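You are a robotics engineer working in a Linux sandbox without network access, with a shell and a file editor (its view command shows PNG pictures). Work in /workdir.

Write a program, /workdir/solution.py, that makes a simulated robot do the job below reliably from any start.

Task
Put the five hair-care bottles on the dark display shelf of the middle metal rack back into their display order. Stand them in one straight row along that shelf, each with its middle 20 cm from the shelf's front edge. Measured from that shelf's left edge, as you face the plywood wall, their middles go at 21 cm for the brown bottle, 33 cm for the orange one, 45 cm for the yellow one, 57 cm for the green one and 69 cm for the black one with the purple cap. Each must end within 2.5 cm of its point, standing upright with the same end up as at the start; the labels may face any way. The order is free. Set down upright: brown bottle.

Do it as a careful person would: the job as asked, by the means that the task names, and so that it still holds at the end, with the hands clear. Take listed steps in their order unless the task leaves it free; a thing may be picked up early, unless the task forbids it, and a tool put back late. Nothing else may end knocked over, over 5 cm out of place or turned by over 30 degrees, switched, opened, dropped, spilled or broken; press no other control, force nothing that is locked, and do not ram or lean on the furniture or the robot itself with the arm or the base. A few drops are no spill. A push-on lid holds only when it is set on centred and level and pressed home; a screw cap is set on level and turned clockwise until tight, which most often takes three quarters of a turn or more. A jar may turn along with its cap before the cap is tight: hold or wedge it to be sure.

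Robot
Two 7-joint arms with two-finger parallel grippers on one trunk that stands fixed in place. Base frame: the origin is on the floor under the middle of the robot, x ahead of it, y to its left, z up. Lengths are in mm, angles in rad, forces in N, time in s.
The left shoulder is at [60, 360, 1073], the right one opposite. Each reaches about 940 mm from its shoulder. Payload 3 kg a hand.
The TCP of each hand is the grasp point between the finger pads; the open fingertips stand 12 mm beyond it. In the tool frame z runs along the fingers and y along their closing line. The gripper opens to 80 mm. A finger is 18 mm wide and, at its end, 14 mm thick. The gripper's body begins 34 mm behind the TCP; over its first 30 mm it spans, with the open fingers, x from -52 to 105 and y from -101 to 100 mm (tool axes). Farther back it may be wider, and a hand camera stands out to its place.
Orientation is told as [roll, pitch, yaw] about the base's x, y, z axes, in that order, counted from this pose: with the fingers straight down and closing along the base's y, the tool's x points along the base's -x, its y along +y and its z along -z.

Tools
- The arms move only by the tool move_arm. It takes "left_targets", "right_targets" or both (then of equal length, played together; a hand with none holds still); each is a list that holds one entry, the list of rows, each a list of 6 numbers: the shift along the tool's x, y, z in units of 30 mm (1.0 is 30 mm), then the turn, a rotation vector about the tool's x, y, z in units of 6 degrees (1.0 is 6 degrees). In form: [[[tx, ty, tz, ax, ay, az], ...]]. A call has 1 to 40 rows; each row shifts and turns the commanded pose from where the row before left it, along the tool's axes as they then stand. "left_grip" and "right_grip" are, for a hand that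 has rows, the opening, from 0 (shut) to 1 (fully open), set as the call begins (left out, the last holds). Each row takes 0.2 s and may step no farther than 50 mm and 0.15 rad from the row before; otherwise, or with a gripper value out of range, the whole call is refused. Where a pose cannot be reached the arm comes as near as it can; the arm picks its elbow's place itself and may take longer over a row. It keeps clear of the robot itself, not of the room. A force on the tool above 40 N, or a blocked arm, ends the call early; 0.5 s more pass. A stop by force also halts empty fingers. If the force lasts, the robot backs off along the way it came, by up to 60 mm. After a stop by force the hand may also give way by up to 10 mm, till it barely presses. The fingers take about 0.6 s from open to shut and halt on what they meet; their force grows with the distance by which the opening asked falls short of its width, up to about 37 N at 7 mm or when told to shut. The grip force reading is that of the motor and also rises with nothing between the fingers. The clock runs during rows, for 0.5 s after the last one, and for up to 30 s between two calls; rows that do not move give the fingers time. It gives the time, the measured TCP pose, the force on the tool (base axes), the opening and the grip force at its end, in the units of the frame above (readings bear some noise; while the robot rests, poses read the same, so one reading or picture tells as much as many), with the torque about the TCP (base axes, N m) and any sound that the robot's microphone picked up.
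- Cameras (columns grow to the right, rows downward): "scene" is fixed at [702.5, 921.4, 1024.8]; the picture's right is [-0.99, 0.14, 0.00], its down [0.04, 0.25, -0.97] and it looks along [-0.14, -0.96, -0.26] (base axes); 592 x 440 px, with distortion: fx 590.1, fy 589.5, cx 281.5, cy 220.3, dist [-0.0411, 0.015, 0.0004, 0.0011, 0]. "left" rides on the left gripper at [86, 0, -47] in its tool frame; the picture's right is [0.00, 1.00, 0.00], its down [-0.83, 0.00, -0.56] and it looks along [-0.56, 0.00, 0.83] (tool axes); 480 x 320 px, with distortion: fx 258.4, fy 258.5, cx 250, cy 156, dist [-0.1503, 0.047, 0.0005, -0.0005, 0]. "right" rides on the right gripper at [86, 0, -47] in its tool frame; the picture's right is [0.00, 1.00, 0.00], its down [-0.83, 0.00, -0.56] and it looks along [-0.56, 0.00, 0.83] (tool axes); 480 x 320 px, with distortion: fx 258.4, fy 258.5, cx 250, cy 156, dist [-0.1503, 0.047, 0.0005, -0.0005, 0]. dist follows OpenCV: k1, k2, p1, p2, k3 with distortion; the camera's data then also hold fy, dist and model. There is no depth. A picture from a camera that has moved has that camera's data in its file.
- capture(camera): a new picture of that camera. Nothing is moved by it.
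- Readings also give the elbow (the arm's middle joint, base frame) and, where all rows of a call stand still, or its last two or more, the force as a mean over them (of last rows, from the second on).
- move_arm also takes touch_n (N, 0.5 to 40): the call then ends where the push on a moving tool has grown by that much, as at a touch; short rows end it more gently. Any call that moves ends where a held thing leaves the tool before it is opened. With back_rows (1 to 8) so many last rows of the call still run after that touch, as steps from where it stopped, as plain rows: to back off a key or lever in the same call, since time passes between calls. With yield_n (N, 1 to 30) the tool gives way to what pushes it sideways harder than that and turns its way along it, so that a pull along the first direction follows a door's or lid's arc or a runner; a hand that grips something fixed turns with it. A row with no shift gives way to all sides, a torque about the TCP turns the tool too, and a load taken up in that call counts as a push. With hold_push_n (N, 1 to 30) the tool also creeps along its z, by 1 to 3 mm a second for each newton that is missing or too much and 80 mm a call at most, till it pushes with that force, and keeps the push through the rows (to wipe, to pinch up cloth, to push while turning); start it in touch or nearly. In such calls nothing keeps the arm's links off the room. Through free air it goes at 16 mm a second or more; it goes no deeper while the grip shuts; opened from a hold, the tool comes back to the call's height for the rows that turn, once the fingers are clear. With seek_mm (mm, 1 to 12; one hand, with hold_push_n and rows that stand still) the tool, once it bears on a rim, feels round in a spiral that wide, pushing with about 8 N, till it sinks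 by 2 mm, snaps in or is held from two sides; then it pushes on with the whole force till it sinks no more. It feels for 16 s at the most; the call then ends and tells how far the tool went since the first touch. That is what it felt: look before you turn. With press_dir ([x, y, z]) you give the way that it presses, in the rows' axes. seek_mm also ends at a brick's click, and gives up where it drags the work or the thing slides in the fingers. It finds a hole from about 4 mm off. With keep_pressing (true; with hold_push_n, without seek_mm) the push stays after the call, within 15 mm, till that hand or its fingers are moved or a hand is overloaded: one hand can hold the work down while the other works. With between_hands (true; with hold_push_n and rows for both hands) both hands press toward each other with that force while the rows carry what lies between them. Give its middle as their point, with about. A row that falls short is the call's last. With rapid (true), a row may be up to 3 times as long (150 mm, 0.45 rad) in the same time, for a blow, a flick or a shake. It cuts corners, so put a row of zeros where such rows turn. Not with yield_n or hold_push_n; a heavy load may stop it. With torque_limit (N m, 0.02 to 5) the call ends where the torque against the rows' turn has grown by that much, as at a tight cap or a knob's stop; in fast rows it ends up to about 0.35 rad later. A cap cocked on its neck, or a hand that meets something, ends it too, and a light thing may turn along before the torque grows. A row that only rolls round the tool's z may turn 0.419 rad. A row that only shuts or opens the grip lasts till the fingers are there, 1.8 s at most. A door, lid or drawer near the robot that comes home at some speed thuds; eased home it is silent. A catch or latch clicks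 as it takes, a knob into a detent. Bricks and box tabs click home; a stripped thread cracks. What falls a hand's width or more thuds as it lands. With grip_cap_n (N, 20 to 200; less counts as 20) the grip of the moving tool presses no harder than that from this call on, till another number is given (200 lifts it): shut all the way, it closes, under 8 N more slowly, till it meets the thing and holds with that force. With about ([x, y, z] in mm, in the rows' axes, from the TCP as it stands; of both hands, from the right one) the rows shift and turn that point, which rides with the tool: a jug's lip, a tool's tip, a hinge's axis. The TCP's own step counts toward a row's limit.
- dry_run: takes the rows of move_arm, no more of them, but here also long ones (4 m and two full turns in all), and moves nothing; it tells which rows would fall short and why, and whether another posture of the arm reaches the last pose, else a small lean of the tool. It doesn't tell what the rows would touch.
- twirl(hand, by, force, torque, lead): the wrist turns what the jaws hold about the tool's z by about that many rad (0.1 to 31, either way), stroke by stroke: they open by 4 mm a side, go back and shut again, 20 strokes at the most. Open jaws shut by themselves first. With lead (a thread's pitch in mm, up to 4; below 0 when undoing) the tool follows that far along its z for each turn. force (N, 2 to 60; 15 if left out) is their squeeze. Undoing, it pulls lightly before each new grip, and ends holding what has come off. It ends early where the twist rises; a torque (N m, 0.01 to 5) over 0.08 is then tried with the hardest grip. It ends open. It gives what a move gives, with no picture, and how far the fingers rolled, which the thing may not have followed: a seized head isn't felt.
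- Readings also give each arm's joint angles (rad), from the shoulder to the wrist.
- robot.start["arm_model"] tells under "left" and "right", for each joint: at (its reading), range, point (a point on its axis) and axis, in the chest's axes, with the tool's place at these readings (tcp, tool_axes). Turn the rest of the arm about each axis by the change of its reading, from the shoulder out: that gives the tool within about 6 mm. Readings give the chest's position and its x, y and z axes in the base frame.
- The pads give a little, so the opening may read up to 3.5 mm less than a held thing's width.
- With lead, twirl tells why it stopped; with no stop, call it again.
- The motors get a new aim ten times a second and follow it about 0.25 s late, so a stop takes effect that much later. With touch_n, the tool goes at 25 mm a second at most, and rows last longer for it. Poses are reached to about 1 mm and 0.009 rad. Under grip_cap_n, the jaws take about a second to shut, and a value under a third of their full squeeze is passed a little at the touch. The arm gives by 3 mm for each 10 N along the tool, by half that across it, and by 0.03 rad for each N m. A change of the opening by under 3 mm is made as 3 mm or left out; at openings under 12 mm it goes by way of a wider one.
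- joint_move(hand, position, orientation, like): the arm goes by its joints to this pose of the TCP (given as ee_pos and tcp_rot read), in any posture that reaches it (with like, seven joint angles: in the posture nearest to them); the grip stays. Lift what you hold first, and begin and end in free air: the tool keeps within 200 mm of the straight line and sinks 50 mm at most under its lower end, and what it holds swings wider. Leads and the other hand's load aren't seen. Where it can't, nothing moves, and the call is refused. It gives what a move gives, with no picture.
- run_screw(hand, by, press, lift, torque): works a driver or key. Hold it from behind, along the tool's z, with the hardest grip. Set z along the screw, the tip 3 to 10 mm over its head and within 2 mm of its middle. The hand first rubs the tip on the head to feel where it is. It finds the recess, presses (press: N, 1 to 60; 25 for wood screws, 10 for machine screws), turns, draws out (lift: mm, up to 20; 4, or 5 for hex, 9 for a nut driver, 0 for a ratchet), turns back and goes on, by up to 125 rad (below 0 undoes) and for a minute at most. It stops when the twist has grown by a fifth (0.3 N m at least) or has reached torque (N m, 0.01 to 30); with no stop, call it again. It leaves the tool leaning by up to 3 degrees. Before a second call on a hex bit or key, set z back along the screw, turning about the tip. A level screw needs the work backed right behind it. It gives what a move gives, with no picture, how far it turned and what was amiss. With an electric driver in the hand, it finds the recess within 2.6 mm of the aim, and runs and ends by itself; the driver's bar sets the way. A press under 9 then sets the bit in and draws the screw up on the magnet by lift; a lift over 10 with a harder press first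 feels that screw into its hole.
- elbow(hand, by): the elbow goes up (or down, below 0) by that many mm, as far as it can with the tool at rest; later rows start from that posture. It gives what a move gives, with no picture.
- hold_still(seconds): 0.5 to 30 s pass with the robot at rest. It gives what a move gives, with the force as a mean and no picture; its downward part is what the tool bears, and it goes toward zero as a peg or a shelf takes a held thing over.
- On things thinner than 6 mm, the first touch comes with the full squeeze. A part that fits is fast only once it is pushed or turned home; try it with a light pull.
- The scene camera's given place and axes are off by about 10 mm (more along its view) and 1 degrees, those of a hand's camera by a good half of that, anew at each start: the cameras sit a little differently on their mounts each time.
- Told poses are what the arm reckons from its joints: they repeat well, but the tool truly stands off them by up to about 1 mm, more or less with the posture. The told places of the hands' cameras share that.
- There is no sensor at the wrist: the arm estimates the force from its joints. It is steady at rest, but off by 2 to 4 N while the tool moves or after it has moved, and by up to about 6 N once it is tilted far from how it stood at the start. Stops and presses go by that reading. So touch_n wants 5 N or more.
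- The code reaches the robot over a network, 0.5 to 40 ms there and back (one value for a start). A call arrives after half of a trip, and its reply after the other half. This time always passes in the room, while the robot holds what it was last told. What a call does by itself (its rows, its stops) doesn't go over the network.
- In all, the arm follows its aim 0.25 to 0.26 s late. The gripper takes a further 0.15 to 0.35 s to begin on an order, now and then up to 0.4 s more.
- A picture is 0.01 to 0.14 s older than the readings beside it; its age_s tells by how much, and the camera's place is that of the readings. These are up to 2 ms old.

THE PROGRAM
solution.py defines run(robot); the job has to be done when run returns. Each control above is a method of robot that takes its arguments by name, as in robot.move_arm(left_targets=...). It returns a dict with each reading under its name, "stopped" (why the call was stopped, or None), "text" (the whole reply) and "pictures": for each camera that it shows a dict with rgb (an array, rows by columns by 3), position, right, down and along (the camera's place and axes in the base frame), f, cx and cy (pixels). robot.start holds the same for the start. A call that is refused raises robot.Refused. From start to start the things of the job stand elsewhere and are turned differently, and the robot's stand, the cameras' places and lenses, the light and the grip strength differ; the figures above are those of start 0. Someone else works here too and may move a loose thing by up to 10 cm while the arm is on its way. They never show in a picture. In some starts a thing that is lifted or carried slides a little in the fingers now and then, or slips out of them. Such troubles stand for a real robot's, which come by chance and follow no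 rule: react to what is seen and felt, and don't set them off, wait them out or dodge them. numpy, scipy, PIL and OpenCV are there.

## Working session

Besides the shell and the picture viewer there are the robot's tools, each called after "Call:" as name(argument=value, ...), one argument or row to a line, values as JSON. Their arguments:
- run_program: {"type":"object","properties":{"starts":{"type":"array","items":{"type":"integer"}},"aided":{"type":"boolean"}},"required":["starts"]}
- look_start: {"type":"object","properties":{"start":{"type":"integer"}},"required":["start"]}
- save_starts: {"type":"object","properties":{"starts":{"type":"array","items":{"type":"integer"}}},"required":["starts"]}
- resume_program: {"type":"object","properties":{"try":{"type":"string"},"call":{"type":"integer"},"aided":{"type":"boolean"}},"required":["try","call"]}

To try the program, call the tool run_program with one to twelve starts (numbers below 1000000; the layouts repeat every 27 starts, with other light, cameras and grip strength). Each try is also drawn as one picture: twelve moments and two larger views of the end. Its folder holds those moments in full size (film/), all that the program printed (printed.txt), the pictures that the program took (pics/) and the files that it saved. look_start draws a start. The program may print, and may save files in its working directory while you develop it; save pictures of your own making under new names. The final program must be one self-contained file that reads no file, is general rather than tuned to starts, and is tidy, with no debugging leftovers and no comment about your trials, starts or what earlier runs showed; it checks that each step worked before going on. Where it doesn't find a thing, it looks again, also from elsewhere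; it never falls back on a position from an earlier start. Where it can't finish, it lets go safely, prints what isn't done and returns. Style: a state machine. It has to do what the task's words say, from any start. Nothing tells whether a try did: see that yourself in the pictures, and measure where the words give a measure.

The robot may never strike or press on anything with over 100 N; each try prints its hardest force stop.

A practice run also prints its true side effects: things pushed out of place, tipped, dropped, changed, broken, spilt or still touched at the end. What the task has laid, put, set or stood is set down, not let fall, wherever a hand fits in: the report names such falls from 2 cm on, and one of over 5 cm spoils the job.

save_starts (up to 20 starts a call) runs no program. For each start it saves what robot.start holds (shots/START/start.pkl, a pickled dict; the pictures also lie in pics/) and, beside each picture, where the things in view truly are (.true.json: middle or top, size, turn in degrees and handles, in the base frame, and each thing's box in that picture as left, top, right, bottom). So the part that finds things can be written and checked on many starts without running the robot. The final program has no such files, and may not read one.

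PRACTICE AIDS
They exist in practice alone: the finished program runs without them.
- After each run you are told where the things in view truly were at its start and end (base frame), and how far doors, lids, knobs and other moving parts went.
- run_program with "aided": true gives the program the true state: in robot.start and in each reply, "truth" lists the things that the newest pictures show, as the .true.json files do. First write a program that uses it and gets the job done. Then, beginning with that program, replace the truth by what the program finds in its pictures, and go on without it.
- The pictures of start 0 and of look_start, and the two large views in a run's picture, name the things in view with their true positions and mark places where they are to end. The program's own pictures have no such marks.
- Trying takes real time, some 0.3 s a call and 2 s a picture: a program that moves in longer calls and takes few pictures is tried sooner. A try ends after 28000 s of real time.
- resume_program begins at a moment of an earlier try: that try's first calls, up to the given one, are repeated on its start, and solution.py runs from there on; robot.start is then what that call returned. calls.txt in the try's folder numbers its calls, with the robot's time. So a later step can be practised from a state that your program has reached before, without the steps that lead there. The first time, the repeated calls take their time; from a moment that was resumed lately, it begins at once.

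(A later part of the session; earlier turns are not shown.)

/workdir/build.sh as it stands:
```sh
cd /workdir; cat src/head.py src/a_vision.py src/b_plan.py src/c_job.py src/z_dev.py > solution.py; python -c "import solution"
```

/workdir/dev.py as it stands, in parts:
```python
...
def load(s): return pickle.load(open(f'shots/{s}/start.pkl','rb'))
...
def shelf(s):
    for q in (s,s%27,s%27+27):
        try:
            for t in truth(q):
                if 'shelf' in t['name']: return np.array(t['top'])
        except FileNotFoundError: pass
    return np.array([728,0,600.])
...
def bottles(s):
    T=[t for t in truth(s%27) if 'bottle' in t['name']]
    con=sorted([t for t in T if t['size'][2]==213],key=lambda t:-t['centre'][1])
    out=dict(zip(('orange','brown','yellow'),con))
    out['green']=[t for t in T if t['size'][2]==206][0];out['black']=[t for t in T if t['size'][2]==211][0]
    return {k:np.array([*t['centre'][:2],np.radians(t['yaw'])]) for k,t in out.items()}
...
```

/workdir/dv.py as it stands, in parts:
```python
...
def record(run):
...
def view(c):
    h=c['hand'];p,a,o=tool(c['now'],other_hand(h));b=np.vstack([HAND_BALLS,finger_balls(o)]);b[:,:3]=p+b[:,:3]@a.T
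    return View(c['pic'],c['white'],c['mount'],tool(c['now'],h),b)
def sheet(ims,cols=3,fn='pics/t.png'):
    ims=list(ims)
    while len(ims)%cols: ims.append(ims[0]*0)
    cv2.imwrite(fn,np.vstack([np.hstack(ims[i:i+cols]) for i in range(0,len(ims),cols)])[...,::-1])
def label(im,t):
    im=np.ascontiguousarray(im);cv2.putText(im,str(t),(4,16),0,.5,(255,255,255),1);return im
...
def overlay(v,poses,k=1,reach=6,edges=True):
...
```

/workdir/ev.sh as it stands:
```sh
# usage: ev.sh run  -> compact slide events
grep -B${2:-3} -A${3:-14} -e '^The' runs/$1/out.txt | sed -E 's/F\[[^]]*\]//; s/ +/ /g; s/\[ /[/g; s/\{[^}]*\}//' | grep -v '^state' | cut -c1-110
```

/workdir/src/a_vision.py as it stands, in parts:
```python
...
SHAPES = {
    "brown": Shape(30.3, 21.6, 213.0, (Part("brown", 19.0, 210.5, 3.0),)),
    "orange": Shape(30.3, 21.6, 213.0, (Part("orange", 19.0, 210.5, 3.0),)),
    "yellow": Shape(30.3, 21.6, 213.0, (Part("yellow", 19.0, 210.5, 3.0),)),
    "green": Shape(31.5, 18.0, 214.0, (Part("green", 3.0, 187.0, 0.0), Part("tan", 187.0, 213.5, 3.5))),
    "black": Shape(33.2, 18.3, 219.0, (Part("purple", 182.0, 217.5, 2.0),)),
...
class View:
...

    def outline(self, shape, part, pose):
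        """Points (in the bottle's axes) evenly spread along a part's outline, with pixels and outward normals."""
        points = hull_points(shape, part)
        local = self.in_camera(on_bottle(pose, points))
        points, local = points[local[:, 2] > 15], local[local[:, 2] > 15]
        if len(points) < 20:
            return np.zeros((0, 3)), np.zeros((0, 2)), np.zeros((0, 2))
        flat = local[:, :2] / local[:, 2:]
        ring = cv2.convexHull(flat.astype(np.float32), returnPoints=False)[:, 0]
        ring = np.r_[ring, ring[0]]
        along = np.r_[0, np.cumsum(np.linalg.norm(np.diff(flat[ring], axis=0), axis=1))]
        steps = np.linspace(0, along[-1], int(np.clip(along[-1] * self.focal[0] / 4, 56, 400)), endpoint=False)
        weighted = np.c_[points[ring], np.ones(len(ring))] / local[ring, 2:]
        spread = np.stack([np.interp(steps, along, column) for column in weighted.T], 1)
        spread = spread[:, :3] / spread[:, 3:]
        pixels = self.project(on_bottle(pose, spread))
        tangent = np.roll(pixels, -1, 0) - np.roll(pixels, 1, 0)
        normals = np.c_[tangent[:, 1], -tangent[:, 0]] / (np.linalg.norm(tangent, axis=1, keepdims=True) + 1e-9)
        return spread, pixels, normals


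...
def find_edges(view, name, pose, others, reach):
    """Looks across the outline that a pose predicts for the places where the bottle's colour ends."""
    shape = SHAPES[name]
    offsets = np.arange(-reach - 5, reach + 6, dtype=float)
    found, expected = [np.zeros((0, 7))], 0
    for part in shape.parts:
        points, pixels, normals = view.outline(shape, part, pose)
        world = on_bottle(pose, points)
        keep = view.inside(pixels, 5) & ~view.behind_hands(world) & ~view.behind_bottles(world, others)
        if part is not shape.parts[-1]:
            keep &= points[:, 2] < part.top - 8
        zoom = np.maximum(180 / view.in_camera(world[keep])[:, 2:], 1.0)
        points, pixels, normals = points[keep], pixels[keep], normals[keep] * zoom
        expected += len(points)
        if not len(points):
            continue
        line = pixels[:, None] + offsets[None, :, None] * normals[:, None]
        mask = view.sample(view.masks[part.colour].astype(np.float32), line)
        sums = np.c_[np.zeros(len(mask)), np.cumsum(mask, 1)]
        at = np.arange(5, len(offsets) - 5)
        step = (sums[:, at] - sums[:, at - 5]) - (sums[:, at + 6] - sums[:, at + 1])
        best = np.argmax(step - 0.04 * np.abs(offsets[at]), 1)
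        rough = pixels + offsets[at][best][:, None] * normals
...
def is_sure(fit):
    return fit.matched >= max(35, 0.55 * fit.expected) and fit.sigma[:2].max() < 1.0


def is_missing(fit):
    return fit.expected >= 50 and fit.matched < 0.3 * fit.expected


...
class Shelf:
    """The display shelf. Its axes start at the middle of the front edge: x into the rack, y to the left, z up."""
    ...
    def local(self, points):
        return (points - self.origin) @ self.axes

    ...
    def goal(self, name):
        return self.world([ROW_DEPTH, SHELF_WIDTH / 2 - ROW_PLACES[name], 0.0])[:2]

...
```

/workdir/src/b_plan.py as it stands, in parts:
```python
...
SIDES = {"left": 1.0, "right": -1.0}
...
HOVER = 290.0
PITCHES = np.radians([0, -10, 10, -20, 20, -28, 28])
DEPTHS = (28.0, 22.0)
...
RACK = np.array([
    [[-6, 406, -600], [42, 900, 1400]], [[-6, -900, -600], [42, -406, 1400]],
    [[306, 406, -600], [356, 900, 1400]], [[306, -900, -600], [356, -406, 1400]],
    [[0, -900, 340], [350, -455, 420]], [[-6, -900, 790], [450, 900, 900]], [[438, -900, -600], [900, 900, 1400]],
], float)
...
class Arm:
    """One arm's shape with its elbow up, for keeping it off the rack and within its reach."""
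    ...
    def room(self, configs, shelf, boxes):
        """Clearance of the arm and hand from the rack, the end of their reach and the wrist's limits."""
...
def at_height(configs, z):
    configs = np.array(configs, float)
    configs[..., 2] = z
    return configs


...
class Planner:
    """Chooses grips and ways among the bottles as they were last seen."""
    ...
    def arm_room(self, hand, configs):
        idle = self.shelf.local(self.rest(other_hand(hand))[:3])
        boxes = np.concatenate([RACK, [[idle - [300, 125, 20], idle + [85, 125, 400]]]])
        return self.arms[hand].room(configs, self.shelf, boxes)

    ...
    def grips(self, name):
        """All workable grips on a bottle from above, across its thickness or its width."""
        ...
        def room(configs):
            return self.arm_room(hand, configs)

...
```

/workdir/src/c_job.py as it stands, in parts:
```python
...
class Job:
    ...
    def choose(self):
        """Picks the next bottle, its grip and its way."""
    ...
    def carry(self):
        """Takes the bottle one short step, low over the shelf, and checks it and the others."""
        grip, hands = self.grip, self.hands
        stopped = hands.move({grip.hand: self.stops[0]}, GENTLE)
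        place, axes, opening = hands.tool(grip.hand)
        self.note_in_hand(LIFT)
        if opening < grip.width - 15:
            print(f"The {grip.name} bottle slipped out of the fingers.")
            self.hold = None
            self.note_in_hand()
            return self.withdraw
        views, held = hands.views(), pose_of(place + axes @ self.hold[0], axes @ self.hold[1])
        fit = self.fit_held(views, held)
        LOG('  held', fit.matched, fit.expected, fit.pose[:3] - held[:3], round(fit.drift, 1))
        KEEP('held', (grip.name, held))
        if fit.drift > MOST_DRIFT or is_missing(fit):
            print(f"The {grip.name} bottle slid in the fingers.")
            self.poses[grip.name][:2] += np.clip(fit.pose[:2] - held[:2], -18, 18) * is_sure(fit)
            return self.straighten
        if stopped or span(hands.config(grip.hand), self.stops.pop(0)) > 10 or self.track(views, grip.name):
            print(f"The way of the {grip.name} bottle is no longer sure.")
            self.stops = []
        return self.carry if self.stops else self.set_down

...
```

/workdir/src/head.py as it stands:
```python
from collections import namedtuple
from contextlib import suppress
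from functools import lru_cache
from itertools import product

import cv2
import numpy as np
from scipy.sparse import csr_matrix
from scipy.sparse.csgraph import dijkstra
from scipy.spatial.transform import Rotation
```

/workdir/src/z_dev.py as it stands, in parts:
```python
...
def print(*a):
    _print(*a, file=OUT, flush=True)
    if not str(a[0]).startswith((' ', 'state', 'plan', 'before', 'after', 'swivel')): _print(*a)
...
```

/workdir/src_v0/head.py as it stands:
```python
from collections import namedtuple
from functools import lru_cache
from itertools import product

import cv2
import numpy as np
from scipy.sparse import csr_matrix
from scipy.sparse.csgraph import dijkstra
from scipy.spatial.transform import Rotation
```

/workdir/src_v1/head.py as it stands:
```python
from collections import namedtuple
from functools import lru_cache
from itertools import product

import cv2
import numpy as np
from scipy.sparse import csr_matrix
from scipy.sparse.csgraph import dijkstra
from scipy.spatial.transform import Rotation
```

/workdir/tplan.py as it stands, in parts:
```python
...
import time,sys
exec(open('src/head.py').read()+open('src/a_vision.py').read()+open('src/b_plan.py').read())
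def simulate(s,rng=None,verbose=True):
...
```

Call:
run_program(
  starts=[7,10,13,15,16,17,18],
  aided=true,
)

```text
start 7: the program ran to its end; ended at 313 s after 359 calls; force stops 0; side effects: none; picture: runs/013_start7/film.png
truly, at the start (base frame, mm): conditioner bottle middle [586.0, -11.0, 706.0], turned 125.0 degrees; middle rack display shelf top [728.0, 0.0, 600.0], turned -90.0 degrees; conditioner bottle middle [776.0, 233.0, 706.0], turned -112.0 degrees; conditioner bottle middle [585.0, 81.0, 706.0], turned 157.0 degrees; shampoo bottle middle [587.0, -233.0, 703.0], turned 0.0 degrees; shampoo bottle middle [652.0, -148.0, 705.0], turned 0.0 degrees; flip lid middle [587.0, -233.0, 810.0], turned to -0.0 degrees (shut 0.0, open 165.0); flip lid middle [652.0, -148.0, 815.0], turned to -0.0 degrees (shut 0.0, open 165.0); flip lid middle [585.0, 81.0, 605.0], turned to 0.0 degrees (shut 0.0, open 165.0); flip lid middle [586.0, -11.0, 605.0], turned to 0.0 degrees (shut 0.0, open 165.0); flip lid middle [776.0, 233.0, 605.0], turned to 0.0 degrees (shut 0.0, open 165.0)
truly, at the end (base frame, mm): conditioner bottle middle [752.0, -2.0, 706.0], turned 170.0 degrees; middle rack display shelf top [728.0, 0.0, 600.0], turned -90.0 degrees; conditioner bottle middle [751.0, 119.0, 706.0], turned -171.0 degrees; conditioner bottle middle [752.0, 240.0, 706.0], turned 172.0 degrees; shampoo bottle middle [751.0, -121.0, 703.0], turned -45.0 degrees; shampoo bottle middle [749.0, -242.0, 705.0], turned 0.0 degrees; flip lid middle [749.0, -242.0, 815.0], turned to -0.0 degrees (shut 0.0, open 165.0); flip lid middle [751.0, -122.0, 810.0], turned to -0.0 degrees (shut 0.0, open 165.0)
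truly, parts that move: flip lid turns from 0 (shut) to 165 (open) degrees: -0 at the start, -0 to -0 on the way, -0 at the end; flip lid turns from 0 (shut) to 165 (open) degrees: -0 at the start, -0 to -0 on the way, -0 at the end; flip lid turns from 0 (shut) to 165 (open) degrees: 0 at the start, 0 to 0 on the way, 0 at the end; flip lid turns from 0 (shut) to 165 (open) degrees: 0 at the start, 0 to 0 on the way, 0 at the end; flip lid turns from 0 (shut) to 165 (open) degrees: 0 at the start, 0 to 0 on the way, 0 at the end; flip lid turns from 0 (shut) to 165 (open) degrees: -0 at the start, -0 to -0 on the way, -0 at the end; flip lid turns from 0 (shut) to 165 (open) degrees: -0 at the start, -0 to -0 on the way, -0 at the end; flip lid turns from 0 (shut) to 165 (open) degrees: -0 at the start, -0 to -0 on the way, -0 at the end
The brown bottle slid in the fingers.
end {'brown': [-0.1, -0.0], 'orange': [-1.6, -1.6], 'yellow': [0.3, -2.5], 'green': [-0.4, -1.4], 'black': [-2.1, -2.2]}
Done: all five bottles stand at their places.

start 10: the program ran to its end; ended at 300 s after 348 calls; force stops 0; side effects: none; picture: runs/013_start10/film.png
truly, at the start (base frame, mm): conditioner bottle middle [681.0, -46.0, 706.0], turned -96.0 degrees; middle rack display shelf top [728.0, -51.0, 600.0], turned -90.0 degrees; conditioner bottle middle [583.0, 232.0, 706.0], turned 171.0 degrees; conditioner bottle middle [608.0, 12.0, 706.0], turned 62.0 degrees; shampoo bottle middle [595.0, -292.0, 703.0], turned 0.0 degrees; shampoo bottle middle [628.0, -189.0, 705.0], turned 0.0 degrees; flip lid middle [628.0, -189.0, 815.0], turned to -0.0 degrees (shut 0.0, open 165.0); flip lid middle [595.0, -292.0, 810.0], turned to -0.0 degrees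 (shut 0.0, open 165.0); flip lid middle [583.0, 232.0, 605.0], turned to 0.0 degrees (shut 0.0, open 165.0); flip lid middle [681.0, -46.0, 605.0], turned to 0.0 degrees (shut 0.0, open 165.0); flip lid middle [608.0, 12.0, 605.0], turned to 0.0 degrees (shut 0.0, open 165.0)
truly, at the end (base frame, mm): conditioner bottle middle [750.0, -49.0, 706.0], turned -126.0 degrees; middle rack display shelf top [728.0, -51.0, 600.0], turned -90.0 degrees; conditioner bottle middle [752.0, 69.0, 706.0], turned 170.0 degrees; conditioner bottle middle [751.0, 190.0, 706.0], turned 1.0 degrees; shampoo bottle middle [751.0, -168.0, 703.0], turned 45.0 degrees; shampoo bottle middle [750.0, -290.0, 705.0], turned 0.0 degrees; flip lid middle [750.0, -290.0, 815.0], turned to -0.0 degrees (shut 0.0, open 165.0); flip lid middle [751.0, -168.0, 810.0], turned to -0.0 degrees (shut 0.0, open 165.0)
truly, parts that move: flip lid turns from 0 (shut) to 165 (open) degrees: -0 at the start, -0 to -0 on the way, -0 at the end; flip lid turns from 0 (shut) to 165 (open) degrees: -0 at the start, -0 to -0 on the way, -0 at the end; flip lid turns from 0 (shut) to 165 (open) degrees: 0 at the start, 0 to 0 on the way, 0 at the end; flip lid turns from 0 (shut) to 165 (open) degrees: 0 at the start, 0 to 0 on the way, 0 at the end; flip lid turns from 0 (shut) to 165 (open) degrees: 0 at the start, 0 to 0 on the way, 0 at the end; flip lid turns from 0 (shut) to 165 (open) degrees: -0 at the start, -0 to -0 on the way, -0 at the end; flip lid turns from 0 (shut) to 165 (open) degrees: -0 at the start, -0 to -0 on the way, -0 at the end; flip lid turns from 0 (shut) to 165 (open) degrees: -0 at the start, -0 to -0 on the way, -0 at the end
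end {'brown': [-0.5, 0.9], 'orange': [-0.0, -0.5], 'yellow': [-1.5, 0.9], 'green': [0.7, 1.7], 'black': [-0.3, -0.9]}
Done: all five bottles stand at their places.

start 13: the program ran to its end; ended at 298 s after 332 calls; force stops 0; side effects: none; picture: runs/013_start13/film.png
truly, at the start (base frame, mm): conditioner bottle middle [668.0, 0.0, 706.0], turned -124.0 degrees; middle rack display shelf top [728.0, -1.0, 600.0], turned -90.0 degrees; conditioner bottle middle [581.0, 289.0, 706.0], turned -93.0 degrees; conditioner bottle middle [644.0, 101.0, 706.0], turned 74.0 degrees; shampoo bottle middle [704.0, -261.0, 703.0], turned 0.0 degrees; shampoo bottle middle [633.0, -150.0, 705.0], turned 0.0 degrees; flip lid middle [633.0, -150.0, 815.0], turned to -0.0 degrees (shut 0.0, open 165.0); flip lid middle [704.0, -261.0, 810.0], turned to -0.0 degrees (shut 0.0, open 165.0); flip lid middle [581.0, 289.0, 605.0], turned to 0.0 degrees (shut 0.0, open 165.0); flip lid middle [644.0, 101.0, 605.0], turned to 0.0 degrees (shut 0.0, open 165.0); flip lid middle [668.0, 0.0, 605.0], turned to 0.0 degrees (shut 0.0, open 165.0)
truly, at the end (base frame, mm): conditioner bottle middle [751.0, -4.0, 706.0], turned -169.0 degrees; middle rack display shelf top [728.0, -1.0, 600.0], turned -90.0 degrees; conditioner bottle middle [751.0, 119.0, 706.0], turned -168.0 degrees; conditioner bottle middle [751.0, 240.0, 706.0], turned 14.0 degrees; shampoo bottle middle [751.0, -122.0, 703.0], turned 0.0 degrees; shampoo bottle middle [748.0, -240.0, 705.0], turned 0.0 degrees; flip lid middle [748.0, -241.0, 815.0], turned to -0.0 degrees (shut 0.0, open 165.0); flip lid middle [751.0, -122.0, 810.0], turned to -0.0 degrees (shut 0.0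, open 165.0)
truly, parts that move: flip lid turns from 0 (shut) to 165 (open) degrees: -0 at the start, -0 to -0 on the way, -0 at the end; flip lid turns from 0 (shut) to 165 (open) degrees: -0 at the start, -0 to -0 on the way, -0 at the end; flip lid turns from 0 (shut) to 165 (open) degrees: 0 at the start, 0 to 0 on the way, 0 at the end; flip lid turns from 0 (shut) to 165 (open) degrees: 0 at the start, 0 to 0 on the way, 0 at the end; flip lid turns from 0 (shut) to 165 (open) degrees: 0 at the start, 0 to 0 on the way, 0 at the end; flip lid turns from 0 (shut) to 165 (open) degrees: 0 at the start, 0 to 0 on the way, 0 at the end; flip lid turns from 0 (shut) to 165 (open) degrees: -0 at the start, -0 to -0 on the way, -0 at the end; flip lid turns from 0 (shut) to 165 (open) degrees: -0 at the start, -0 to -0 on the way, -0 at the end
end {'brown': [-0.4, 1.2], 'orange': [-0.8, -0.0], 'yellow': [-0.5, -2.9], 'green': [0.5, -0.4], 'black': [-1.8, 0.7]}
Done: all five bottles stand at their places.

start 15: the program ran to its end; ended at 376 s after 430 calls; force stops 0; side effects: none; picture: runs/013_start15/film.png
truly, at the start (base frame, mm): conditioner bottle middle [636.0, 113.0, 706.0], turned -46.0 degrees; middle rack display shelf top [728.0, 50.0, 600.0], turned -90.0 degrees; conditioner bottle middle [840.0, 356.0, 706.0], turned 7.0 degrees; conditioner bottle middle [648.0, 220.0, 706.0], turned -91.0 degrees; shampoo bottle middle [669.0, -238.0, 703.0], turned 0.0 degrees; shampoo bottle middle [650.0, -46.0, 705.0], turned 0.0 degrees; flip lid middle [650.0, -46.0, 815.0], turned to -0.0 degrees (shut 0.0, open 165.0); flip lid middle [669.0, -238.0, 810.0], turned to -0.0 degrees (shut 0.0, open 165.0); flip lid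 middle [648.0, 220.0, 605.0], turned to 0.0 degrees (shut 0.0, open 165.0); flip lid middle [636.0, 113.0, 605.0], turned to 0.0 degrees (shut 0.0, open 165.0); flip lid middle [840.0, 356.0, 605.0], turned to 0.0 degrees (shut 0.0, open 165.0)
truly, at the end (base frame, mm): conditioner bottle middle [750.0, 49.0, 706.0], turned -1.0 degrees; middle rack display shelf top [728.0, 50.0, 600.0], turned -90.0 degrees; conditioner bottle middle [753.0, 167.0, 706.0], turned -92.0 degrees; conditioner bottle middle [752.0, 287.0, 706.0], turned -1.0 degrees; shampoo bottle middle [751.0, -72.0, 703.0], turned -44.0 degrees; shampoo bottle middle [750.0, -194.0, 705.0], turned -2.0 degrees; flip lid middle [750.0, -194.0, 815.0], turned to -0.0 degrees (shut 0.0, open 165.0)
truly, parts that move: flip lid turns from 0 (shut) to 165 (open) degrees: -0 at the start, -0 to -0 on the way, -0 at the end; flip lid turns from 0 (shut) to 165 (open) degrees: -0 at the start, -0 to -0 on the way, -0 at the end; flip lid turns from 0 (shut) to 165 (open) degrees: 0 at the start, 0 to 0 on the way, 0 at the end; flip lid turns from 0 (shut) to 165 (open) degrees: 0 at the start, 0 to 0 on the way, 0 at the end; flip lid turns from 0 (shut) to 165 (open) degrees: 0 at the start, 0 to 0 on the way, 0 at the end; flip lid turns from 0 (shut) to 165 (open) degrees: -0 at the start, -0 to -0 on the way, -0 at the end; flip lid turns from 0 (shut) to 165 (open) degrees: -0 at the start, -0 to -0 on the way, -0 at the end; flip lid turns from 0 (shut) to 165 (open) degrees: -0 at the start, -0 to -0 on the way, -0 at the end
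The black bottle slid in the fingers.
The black bottle slid in the fingers.
The orange bottle slid in the fingers.
The orange bottle slid in the fingers.
end {'brown': [0.8, -2.1], 'orange': [1.4, -2.6], 'yellow': [-1.1, 0.1], 'green': [-0.7, -1.6], 'black': [-1.2, -4.5]}
Done: all five bottles stand at their places.

start 16: the program ran to its end; ended at 329 s after 375 calls; force stops 0; side effects: none; picture: runs/013_start16/film.png
truly, at the start (base frame, mm): conditioner bottle middle [639.0, -65.0, 706.0], turned 142.0 degrees; middle rack display shelf top [678.0, 0.0, 600.0], turned -90.0 degrees; conditioner bottle middle [566.0, 190.0, 706.0], turned -127.0 degrees; conditioner bottle middle [582.0, 91.0, 706.0], turned -177.0 degrees; shampoo bottle middle [616.0, -308.0, 703.0], turned 0.0 degrees; shampoo bottle middle [533.0, -166.0, 705.0], turned 0.0 degrees; flip lid middle [616.0, -308.0, 810.0], turned to -0.0 degrees (shut 0.0, open 165.0); flip lid middle [533.0, -166.0, 815.0], turned to -0.0 degrees (shut 0.0, open 165.0); flip lid middle [639.0, -65.0, 605.0], turned to 0.0 degrees (shut 0.0, open 165.0); flip lid middle [566.0, 190.0, 605.0], turned to 0.0 degrees (shut 0.0, open 165.0)
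truly, at the end (base frame, mm): conditioner bottle middle [704.0, -1.0, 706.0], turned 172.0 degrees; middle rack display shelf top [678.0, 0.0, 600.0], turned -90.0 degrees; conditioner bottle middle [702.0, 118.0, 706.0], turned -127.0 degrees; conditioner bottle middle [703.0, 240.0, 706.0], turned -178.0 degrees; shampoo bottle middle [702.0, -121.0, 703.0], turned -45.0 degrees; shampoo bottle middle [702.0, -247.0, 705.0], turned 0.0 degrees; flip lid middle [702.0, -248.0, 815.0], turned to -0.0 degrees (shut 0.0, open 165.0); flip lid middle [702.0, -122.0, 810.0], turned to -0.0 degrees (shut 0.0, open 165.0)
truly, parts that move: flip lid turns from 0 (shut) to 165 (open) degrees: -0 at the start, -0 to -0 on the way, -0 at the end; flip lid turns from 0 (shut) to 165 (open) degrees: -0 at the start, -0 to -0 on the way, 0 at the end; flip lid turns from 0 (shut) to 165 (open) degrees: 0 at the start, 0 to 0 on the way, 0 at the end; flip lid turns from 0 (shut) to 165 (open) degrees: 0 at the start, 0 to 0 on the way, 0 at the end; flip lid turns from 0 (shut) to 165 (open) degrees: 0 at the start, 0 to 0 on the way, 0 at the end; flip lid turns from 0 (shut) to 165 (open) degrees: 0 at the start, 0 to 0 on the way, 0 at the end; flip lid turns from 0 (shut) to 165 (open) degrees: 0 at the start, 0 to 0 on the way, 0 at the end; flip lid turns from 0 (shut) to 165 (open) degrees: 0 at the start, 0 to 0 on the way, 0 at the end
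The black bottle slid in the fingers.
The brown bottle slid in the fingers.
end {'brown': [0.6, 1.8], 'orange': [-0.6, -0.5], 'yellow': [1.4, 1.1], 'green': [0.0, -0.7], 'black': [-0.3, -6.7]}
Done: all five bottles stand at their places.

start 17: the program ran to its end; ended at 338 s after 352 calls; force stops 0; side effects: none; picture: runs/013_start17/film.png
truly, at the start (base frame, mm): conditioner bottle middle [642.0, -1.0, 706.0], turned 140.0 degrees; middle rack display shelf top [728.0, 0.0, 600.0], turned -90.0 degrees; conditioner bottle middle [825.0, 225.0, 706.0], turned 157.0 degrees; conditioner bottle middle [619.0, 185.0, 706.0], turned -170.0 degrees; shampoo bottle middle [697.0, -257.0, 703.0], turned 0.0 degrees; shampoo bottle middle [586.0, -141.0, 705.0], turned 0.0 degrees; flip lid middle [586.0, -141.0, 815.0], turned to -0.0 degrees (shut 0.0, open 165.0); flip lid middle [697.0, -257.0, 810.0], turned to -0.0 degrees (shut 0.0, open 165.0); flip lid middle [619.0, 185.0, 605.0], turned to 0.0 degrees (shut 0.0, open 165.0); flip lid middle [642.0, -1.0, 605.0], turned to 0.0 degrees (shut 0.0, open 165.0); flip lid middle [825.0, 225.0, 605.0], turned to 0.0 degrees (shut 0.0, open 165.0)
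truly, at the end (base frame, mm): conditioner bottle middle [750.0, -1.0, 706.0], turned 170.0 degrees; middle rack display shelf top [728.0, 0.0, 600.0], turned -90.0 degrees; conditioner bottle middle [748.0, 123.0, 706.0], turned 172.0 degrees; conditioner bottle middle [750.0, 241.0, 706.0], turned -170.0 degrees; shampoo bottle middle [751.0, -120.0, 703.0], turned 0.0 degrees; shampoo bottle middle [750.0, -240.0, 705.0], turned 0.0 degrees; flip lid middle [750.0, -240.0, 815.0], turned to -0.0 degrees (shut 0.0, open 165.0); flip lid middle [751.0, -121.0, 810.0], turned to -0.0 degrees (shut 0.0, open 165.0)
truly, parts that move: flip lid turns from 0 (shut) to 165 (open) degrees: -0 at the start, -0 to -0 on the way, -0 at the end; flip lid turns from 0 (shut) to 165 (open) degrees: -0 at the start, -0 to -0 on the way, -0 at the end; flip lid turns from 0 (shut) to 165 (open) degrees: 0 at the start, 0 to 0 on the way, 0 at the end; flip lid turns from 0 (shut) to 165 (open) degrees: 0 at the start, 0 to 0 on the way, 0 at the end; flip lid turns from 0 (shut) to 165 (open) degrees: 0 at the start, 0 to 0 on the way, 0 at the end; flip lid turns from 0 (shut) to 165 (open) degrees: -0 at the start, -0 to -0 on the way, -0 at the end; flip lid turns from 0 (shut) to 165 (open) degrees: -0 at the start, -0 to -0 on the way, -0 at the end; flip lid turns from 0 (shut) to 165 (open) degrees: -0 at the start, -0 to -0 on the way, -0 at the end
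The way of the black bottle is no longer sure.
The way of the black bottle is no longer sure.
end {'brown': [-1.4, 0.4], 'orange': [-3.5, 1.5], 'yellow': [-1.5, -2.3], 'green': [0.5, -1.0], 'black': [-2.0, -1.2]}
Done: all five bottles stand at their places.

start 18: the program ran to its end; ended at 328 s after 395 calls; force stops 0; side effects: none; picture: runs/013_start18/film.png
truly, at the start (base frame, mm): conditioner bottle middle [576.0, 74.0, 706.0], turned -95.0 degrees; middle rack display shelf top [728.0, 0.0, 600.0], turned -90.0 degrees; conditioner bottle middle [697.0, 306.0, 706.0], turned -111.0 degrees; conditioner bottle middle [626.0, 169.0, 706.0], turned -35.0 degrees; shampoo bottle middle [599.0, -202.0, 703.0], turned 0.0 degrees; shampoo bottle middle [649.0, -113.0, 705.0], turned 0.0 degrees; flip lid middle [599.0, -202.0, 810.0], turned to -0.0 degrees (shut 0.0, open 165.0); flip lid middle [649.0, -113.0, 815.0], turned to -0.0 degrees (shut 0.0, open 165.0); flip lid middle [626.0, 169.0, 605.0], turned to 0.0 degrees (shut 0.0, open 165.0); flip lid middle [576.0, 74.0, 605.0], turned to 0.0 degrees (shut 0.0, open 165.0); flip lid middle [697.0, 306.0, 605.0], turned to 0.0 degrees (shut 0.0, open 165.0)
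truly, at the end (base frame, mm): conditioner bottle middle [750.0, 0.0, 706.0], turned -125.0 degrees; middle rack display shelf top [728.0, 0.0, 600.0], turned -90.0 degrees; conditioner bottle middle [752.0, 120.0, 706.0], turned -111.0 degrees; conditioner bottle middle [752.0, 240.0, 706.0], turned -5.0 degrees; shampoo bottle middle [749.0, -125.0, 703.0], turned 43.0 degrees; shampoo bottle middle [747.0, -240.0, 705.0], turned 0.0 degrees; flip lid middle [747.0, -241.0, 815.0], turned to -0.0 degrees (shut 0.0, open 165.0); flip lid middle [749.0, -125.0, 810.0], turned to -0.0 degrees (shut 0.0, open 165.0)
truly, parts that move: flip lid turns from 0 (shut) to 165 (open) degrees: -0 at the start, -0 to -0 on the way, -0 at the end; flip lid turns from 0 (shut) to 165 (open) degrees: -0 at the start, -0 to -0 on the way, -0 at the end; flip lid turns from 0 (shut) to 165 (open) degrees: 0 at the start, 0 to 0 on the way, 0 at the end; flip lid turns from 0 (shut) to 165 (open) degrees: 0 at the start, 0 to 0 on the way, 0 at the end; flip lid turns from 0 (shut) to 165 (open) degrees: 0 at the start, 0 to 0 on the way, 0 at the end; flip lid turns from 0 (shut) to 165 (open) degrees: -0 at the start, -0 to -0 on the way, -0 at the end; flip lid turns from 0 (shut) to 165 (open) degrees: -0 at the start, -0 to -0 on the way, -0 at the end; flip lid turns from 0 (shut) to 165 (open) degrees: -0 at the start, -0 to -0 on the way, -0 at the end
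The green bottle slid in the fingers.
The orange bottle slid in the fingers.
The orange bottle slid in the fingers.
end {'brown': [0.5, 0.6], 'orange': [1.1, 0.1], 'yellow': [-1.4, 0.9], 'green': [-0.8, -4.9], 'black': [-2.3, -0.9]}
Done: all five bottles stand at their places.
```

```bash
cd /workdir; cat /tmp/p1.txt | cut -c1-420; python clr.py '013_*'; grep -E '^  (moved|missing)|STOP' runs/013_*/out.txt | cut -c1-250; sh ev.sh 013_start17 6 4; sh ev.sh 013_start16 4 14 | head -40
```

```text
24 4s bla r y0>0 r41/29 n2 | bro l y-42>-12 r24/23 n3 | ora l y-86>-11 r27/34 n2 | yel r y80>5 r39/14 n2 | bla r y0>0 r13/13 n2 | STUCK {'orange': array([ 7.01e+02,  1.69e+02, -2.00e-01]), 'brown': array([ 7.01e+02,  2.89e+02, -2.00e-01]), 'yellow': array([7.01e+02, 4.90e+01, 1.00e-01]), 'green': array([ 557.1, -319.2,    0. ]), 'black': array([ 701., -191.,    0.])}
9 5s bro l y-32>-2 r46/25 n2 | bla r y0>0 r16/25 n4 | gre r y0>-45 r37/24 n3 | yel r y-7>-7 p-20 r39/36 n2 | ora l y120>90 p28 r6/16 n2
n 80 stuck 1 moves [ 0  0  0  0  0 34 35 11]
start10 l true 29 (link 8 swivel 7) planned 49 #325 | r true 61 (link 7 swivel -2) planned 58 #343 |
start13 l true 36 (link 4 swivel 5) planned 40 #237 | r true 50 (link 8 swivel -4) planned 61 #144 |
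start15 l true 33 (link 8 swivel 8) planned 29 #337 | r true 22 (link 4 swivel -4) planned 26 #232 |
start16 l true 31 (link 8 swivel 2) planned 29 #370 | r true 14 (link 4 swivel -2) planned 17 #288 |
start17 l true 61 (link 8 swivel 3) planned 26 #82 | r true 58 (link 4 swivel -3) planned 54 #28 |
start18 l true 22 (link 4 swivel 1) planned 20 #275 | r true 61 (link 7 swivel 4) planned 57 #390 |
start7 l true 26 (link 8 swivel 15) planned 70 #76 | r true 60 (link 7 swivel -3) planned 57 #354 |
runs/013_start17/out.txt:  missing green [ 751.58 -121.45  600.13    0.02    0.      0.  ] Fit(pose=array([ 749.55, -120.56,  600.13,    0.02,    0.  ,    0.  ]), matched=25, expected=98, sigma=array([0.96, 0.42, 0.  , 0.  , 0.  , 0.  ]), drift=np.fl
runs/013_start17/out.txt:  missing green [ 750.53 -120.68  600.13    0.02    0.      0.  ] Fit(pose=array([ 749.89, -120.66,  600.13,    0.02,    0.  ,    0.  ]), matched=27, expected=98, sigma=array([1.05, 0.47, 0.  , 0.  , 0.  , 0.  ]), drift=np.fl
 truth sham [624. -164. 722.] yaw 0.0 tilt 1 [616.0, 828.0]
 held 95 99 [5.08 -0.81 0.58] 0.7
 #203 196.2s r [635.9 -172.3 806.4] [0.01 0. 0. ] o36.0 g41.8 
 truth sham [636. -172. 721.] yaw 0.0 tilt 0 [616.0, 826.0]
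 held 93 95 [4.38 -0.26 0.51] 0.2
 missing green [751.58 -121.45 600.13 0.02 0. 0. ] Fit(pose=array([749.55, -120.56, 600.13, 0.02, 0. , 0. ]), 
The way of the black bottle is no longer sure.
 #206 199.1s  r [636.2 -172.9 790.7] [0. 0. 0.01] o36.0 g41.7 
 #207 201.3s  r [636.2 -172.9 789.9] [-0. 0. 0.01] o49.0 g0.0 
--
 #221 215.0s  r [634.8 -173.8 791.4] [-0. 0. 0.01] o35.8 g41.5 
 ref 94 99 [-2.72 0.82 0.48 0. 0. 0.01] 0.8
 #224 216.5s r [635.1 -173.7 806.8] [-0. 0. 0.01] o35.8 g42.3 
 truth sham [636. -174. 721.] yaw 0.0 tilt 0 [615.0, 826.0]
 held 92 94 [1.19 0.75 0.03] 0.2
 missing green [750.53 -120.68 600.13 0.02 0. 0. ] Fit(pose=array([749.89, -120.66, 600.13, 0.02, 0. , 0. ]), 
The way of the black bottle is no longer sure.
 #227 219.6s  r [635.8 -173.7 791.3] [-0. 0. 0.01] o35.8 g42.1 TOUCH
 #228 221.7s  r [635.8 -173.7 791.3] [-0. 0. 0.01] o49.0 g0.1 
 ref 106 110 [-10.91 1.97 0.6 0. 0.01 0.05] 0.8
 #81 90.4s r [533.3 -166.3 808.2] [0. -0.01 -0. ] o36.0 g37.4 
 truth sham [533. -172. 706.] yaw 0.0 tilt 3 [600.0, 812.0]
 held 97 114 [2.99 -17.1 -16.47] 15.9
The black bottle slid in the fingers.
 #84 91.6s r [533.3 -166.3 808.2] [0. -0. -0.] o36.0 g36.7 
 #85 92.8s  r [533.5 -166.4 808.2] [0. -0. -0.] o36.0 g36.9 TOUCH
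 #86 94.7s  r [533.5 -166.4 807.8] [0. -0. -0.] o49.0 g0.1 
 truth sham [534. -176. 706.] yaw -1.0 tilt 2 [600.0, 812.0]
 regrip 108 117 [0.21 -6.48]
 #89 96.2s  r [533. -172.6 792.3] [-0.01 -0. -0. ] o49.0 g0.1 
 #90 97.9s  r [533. -172.6 792.3] [-0. -0. -0.] o36.4 g36.6 
 ref 85 91 [-8.31 -6.29 0.27 0. -0.04 0.04] 1.5
 #93 99.3s r [533.1 -173. 807.6] [-0. -0. -0.] o36.4 g36.6 
 truth sham [534. -176. 721.] yaw -1.0 tilt 2 [615.0, 827.0]
--
 held 154 172 [0.31 0.04 0.22] 0.3
 #243 219.8s l [659.7 196.1 802.6] [0. -0. 0.02] o42.8 g36.0 
 truth cond [659. 194. 707.] yaw -177.0 tilt 1 [600.0, 814.0]
 held 148 157 [-0.81 -1.42 -17.88] 10.4
The brown bottle slid in the fingers.
 #246 221.0s l [659. 195.1 802.6] [0. -0.01 0.02] o42.8 g36.0 
 #247 222.3s  l [658.9 194.8 802.6] [0. -0.01 0.02] o42.8 g35.2 TOUCH
 #248 224.4s  l [658.8 194.7 802.6] [-0. -0. 0.02] o55.1 g0.1 
 truth cond [660. 193. 706.] yaw -178.0 tilt 0 [600.0, 813.0]
 regrip 134 177 [-0.75 -3.33]
 #251 225.9s  l [657.5 191.6 785.6] [-0. -0. 0.02] o55.1 g0.1 
 #252 227.6s  l [657.5 191.3 785.6] [-0. -0. 0.02] o43.6 g37.5 
 truth cond [660. 192. 706.] yaw -178.0 tilt 1 [600.0, 813.0]
 truth cond [660. 192. 706.] yaw -178.0 tilt 0 [600.0, 813.0]
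 ref 152 174 [0.45 0.3 2.35 0. 0.01 -0.01] 1.6
```

```bash
cd /workdir; python - <<'E'
import sys;sys.path.insert(0,'/workdir')
from dv import *
st,caps,cal,R=record('013_start17')
g={'green':np.array([751.58,-121.45,600.13,0.02,0,0])}
sheet([label(overlay(view(caps[n]),g),n) for n in (204,205)],2)
E
```

```text
(no output)
```

View /workdir/pics/t.png

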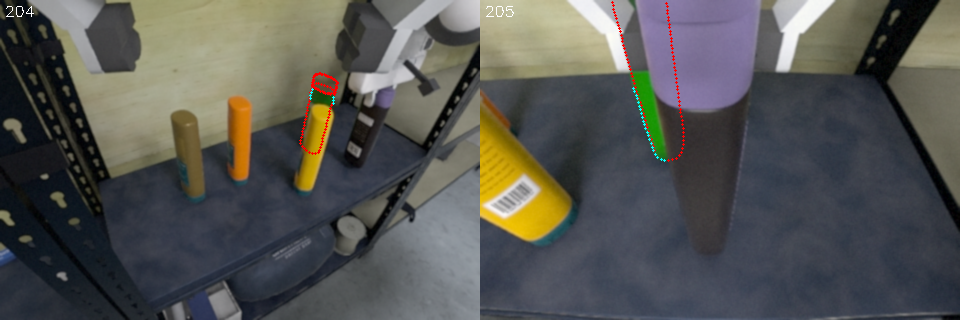

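```bash
cd /workdir; python - <<'E'
s=open('src/a_vision.py').read()
s=s.replace("        expected += len(points)\n","        expected += len(points) * main\n")
s=s.replace("        points, pixels, normals = view.outline(shape, part, pose)\n        world","        main = part is shape.parts[0]\n        points, pixels, normals = view.outline(shape, part, pose, 56 if main else 16)\n        world")
s=s.replace("def outline(self, shape, part, pose):","def outline(self, shape, part, pose, fewest=24):").replace("/ 4, 56, 400))","/ 4, fewest, 400))")
open('src/a_vision.py','w').write(s)
s=open('src/c_job.py').read()
s=s.replace("-18, 18) * is_sure(fit)","-18, 18) * (not is_missing(fit))")
open('src/c_job.py','w').write(s)
s=open('src/b_plan.py').read()
s=s.replace("-20, 20, -28, 28])","-20, 20, -28, 28, -38, 38])")
open('src/b_plan.py','w').write(s)
E
cat > stuck.py <<'E'
from tplan import *
np.set_printoptions(precision=1,suppress=True,linewidth=200)
for s,y in((24,-319),(24,-330),(24,-300)):
  st=load(s);sh=shelf(s);S=Shelf([sh[0]-178,sh[1],600],0)
  for x in(540,557,600,700,800):
    poses={n:np.r_[S.goal(n),600,0,0,0] for n in SHAPES};poses['green'][:2]=x,y
    P=Planner({h:Arm(h,st) for h in SIDES},S,poses);G=P.grips('green');pl=P.choose(['green'])
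    print(S.local(poses['green'][:3]),len(G),pl and (pl.grip.hand,pl.grip.config,pl.grip.across,round(pl.cost),pl.final))
E
python stuck.py
```

```text
[  39. -368.    0.] 0 None
[  56. -368.    0.] 0 None
[  99. -368.    0.] 2 ('right', array([ 600. , -319. ,  789.9,    1.6,    0.7]), True, 642, True)
[ 199. -368.    0.] 1 ('right', array([ 700. , -319. ,  789.9,    1.6,    0.7]), True, 670, True)
[ 299. -368.    0.] 0 None
[  39. -379.    0.] 0 None
[  56. -379.    0.] 0 None
[  99. -379.    0.] 1 ('right', array([ 600. , -330. ,  789.9,    1.6,    0.7]), True, 667, True)
[ 199. -379.    0.] 1 ('right', array([ 700. , -330. ,  789.9,    1.6,    0.7]), True, 696, True)
[ 299. -379.    0.] 0 None
[  39. -349.    0.] 0 None
[  56. -349.    0.] 0 None
[  99. -349.    0.] 3 ('right', array([ 600. , -300. ,  790.1,    1.6,    0.5]), True, 573, True)
[ 199. -349.    0.] 2 ('right', array([ 700. , -300. ,  790.1,    1.6,    0.5]), True, 611, True)
[ 299. -349.    0.] 0 None
```

```bash
cd /workdir; cat > stuck2.py <<'E'
from tplan import *
np.set_printoptions(precision=0,suppress=True,linewidth=200)
s=24;st=load(s);sh=shelf(s);S=Shelf([sh[0]-178,sh[1],600],0)
for x,y in((557,-300),(800,-300)):
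    poses={n:np.r_[S.goal(n),600,0,0,0] for n in SHAPES};poses['green'][:2]=x,y
    P=Planner({h:Arm(h,st) for h in SIDES},S,poses)
    for h in SIDES:
        for yaw in(0,90,180,-90,-180):
            C=np.array([[x,y,790,np.radians(yaw),p] for p in np.radians([-50,-38,-28,-10,0,10,28,38,50])])
            r=P.arm_room(h,C);r2=P.arm_room(h,at_height(C,P.hover));free=P.arms[h].room(C,S,RACK[-1:])
            if r.max()>-25: print(x,y,h,yaw,r,r2,'free',free)
E
python stuck2.py; python - <<'E'
import sys;sys.path.insert(0,'/workdir')
from dev import *
L=np.array([b[:2]-shelf(s)[:2]+[178,0] for s in range(27) for b in bottles(s).values()]);print(L.min(0),L.max(0));print(sorted([tuple(p) for p in L.tolist() if abs(p[1])>295],key=lambda p:p[0]))
E
```

```text
557 -300 left 90 [-278. -222. -174.  -89.  -48.  -48.  -45.  -43.  -19.] [-270. -217. -171.  -85.  -58.  -58.  -58.  -58.  -28.] free [-278. -222. -174.  -89.  -47.  -39.   -1.   35.   39.]
557 -300 left -90 [ -19.  -43.  -45.  -48.  -48.  -89. -174. -222. -278.] [ -28.  -58.  -58.  -58.  -58.  -85. -171. -217. -270.] free [  39.   36.   42.   -7.  -45.  -89. -174. -222. -278.]
557 -300 right 0 [-286. -394. -497.  -39.  -25.  -26.   -8.  -19.  -28.] [-356. -473. -522.  -39.  -25.  -26.   -9.   -1.  -23.] free [-286. -394. -497.  -25.   15.   54.  121.  157.  141.]
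557 -300 right 90 [-60. -60. -55. -33. -20. -22. -11.  -1.  18.] [-60. -59. -55. -33. -20. -11. -11.  -1.  18.] free [ 94.  78.  54.  20.  15.  28.  69.  95. 126.]
557 -300 right 180 [ -28.  -19.   -8.  -26.  -31.  -39. -497. -394. -286.] [ -23.   -1.   -9.  -26.  -31.  -39. -522. -473. -356.] free [  52.   52.   52.   54.   15.  -25. -497. -394. -286.]
557 -300 right -90 [-63. -55. -44. -22. -20. -33. -55. -60. -60.] [-49. -39. -27. -11. -20. -33. -55. -59. -60.] free [-63. -55. -44.  -6.  15.  20.  54.  78. 109.]
800 -300 right 90 [-65. -65. -65. -45. -31. -18. -17.  -4.  15.] [-65. -65. -65. -48. -32. -18. -17.  -4.  16.] free [32. 32. 32. 32. 32. 32. 32. 32. 15.]
800 -300 right -90 [-15. -10.  -2. -15. -31. -45. -65. -65. -65.] [ -9.  -4.   4. -16. -32. -48. -65. -65. -65.] free [-15. -10.  -2.  21.  32.  32.  32.  32.  32.]
[  23. -362.] [290. 335.]
[(27.0, 335.0), (34.0, 334.0), (48.0, -301.0), (60.0, -301.0), (99.0, -362.0), (116.0, -308.0), (120.0, 297.0), (121.0, -320.0), (147.0, 306.0), (166.0, 332.0), (216.0, 296.0), (290.0, 306.0)]
```

```bash
cd /workdir; sed -i 's/-20, 20, -28, 28, -38, 38\])/-20, 20, -28, 28])/' src/b_plan.py; sh build.sh; grep -n PITCHES src/b_plan.py | head -1
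```

```text
16:PITCHES = np.radians([0, -10, 10, -20, 20, -28, 28])
```

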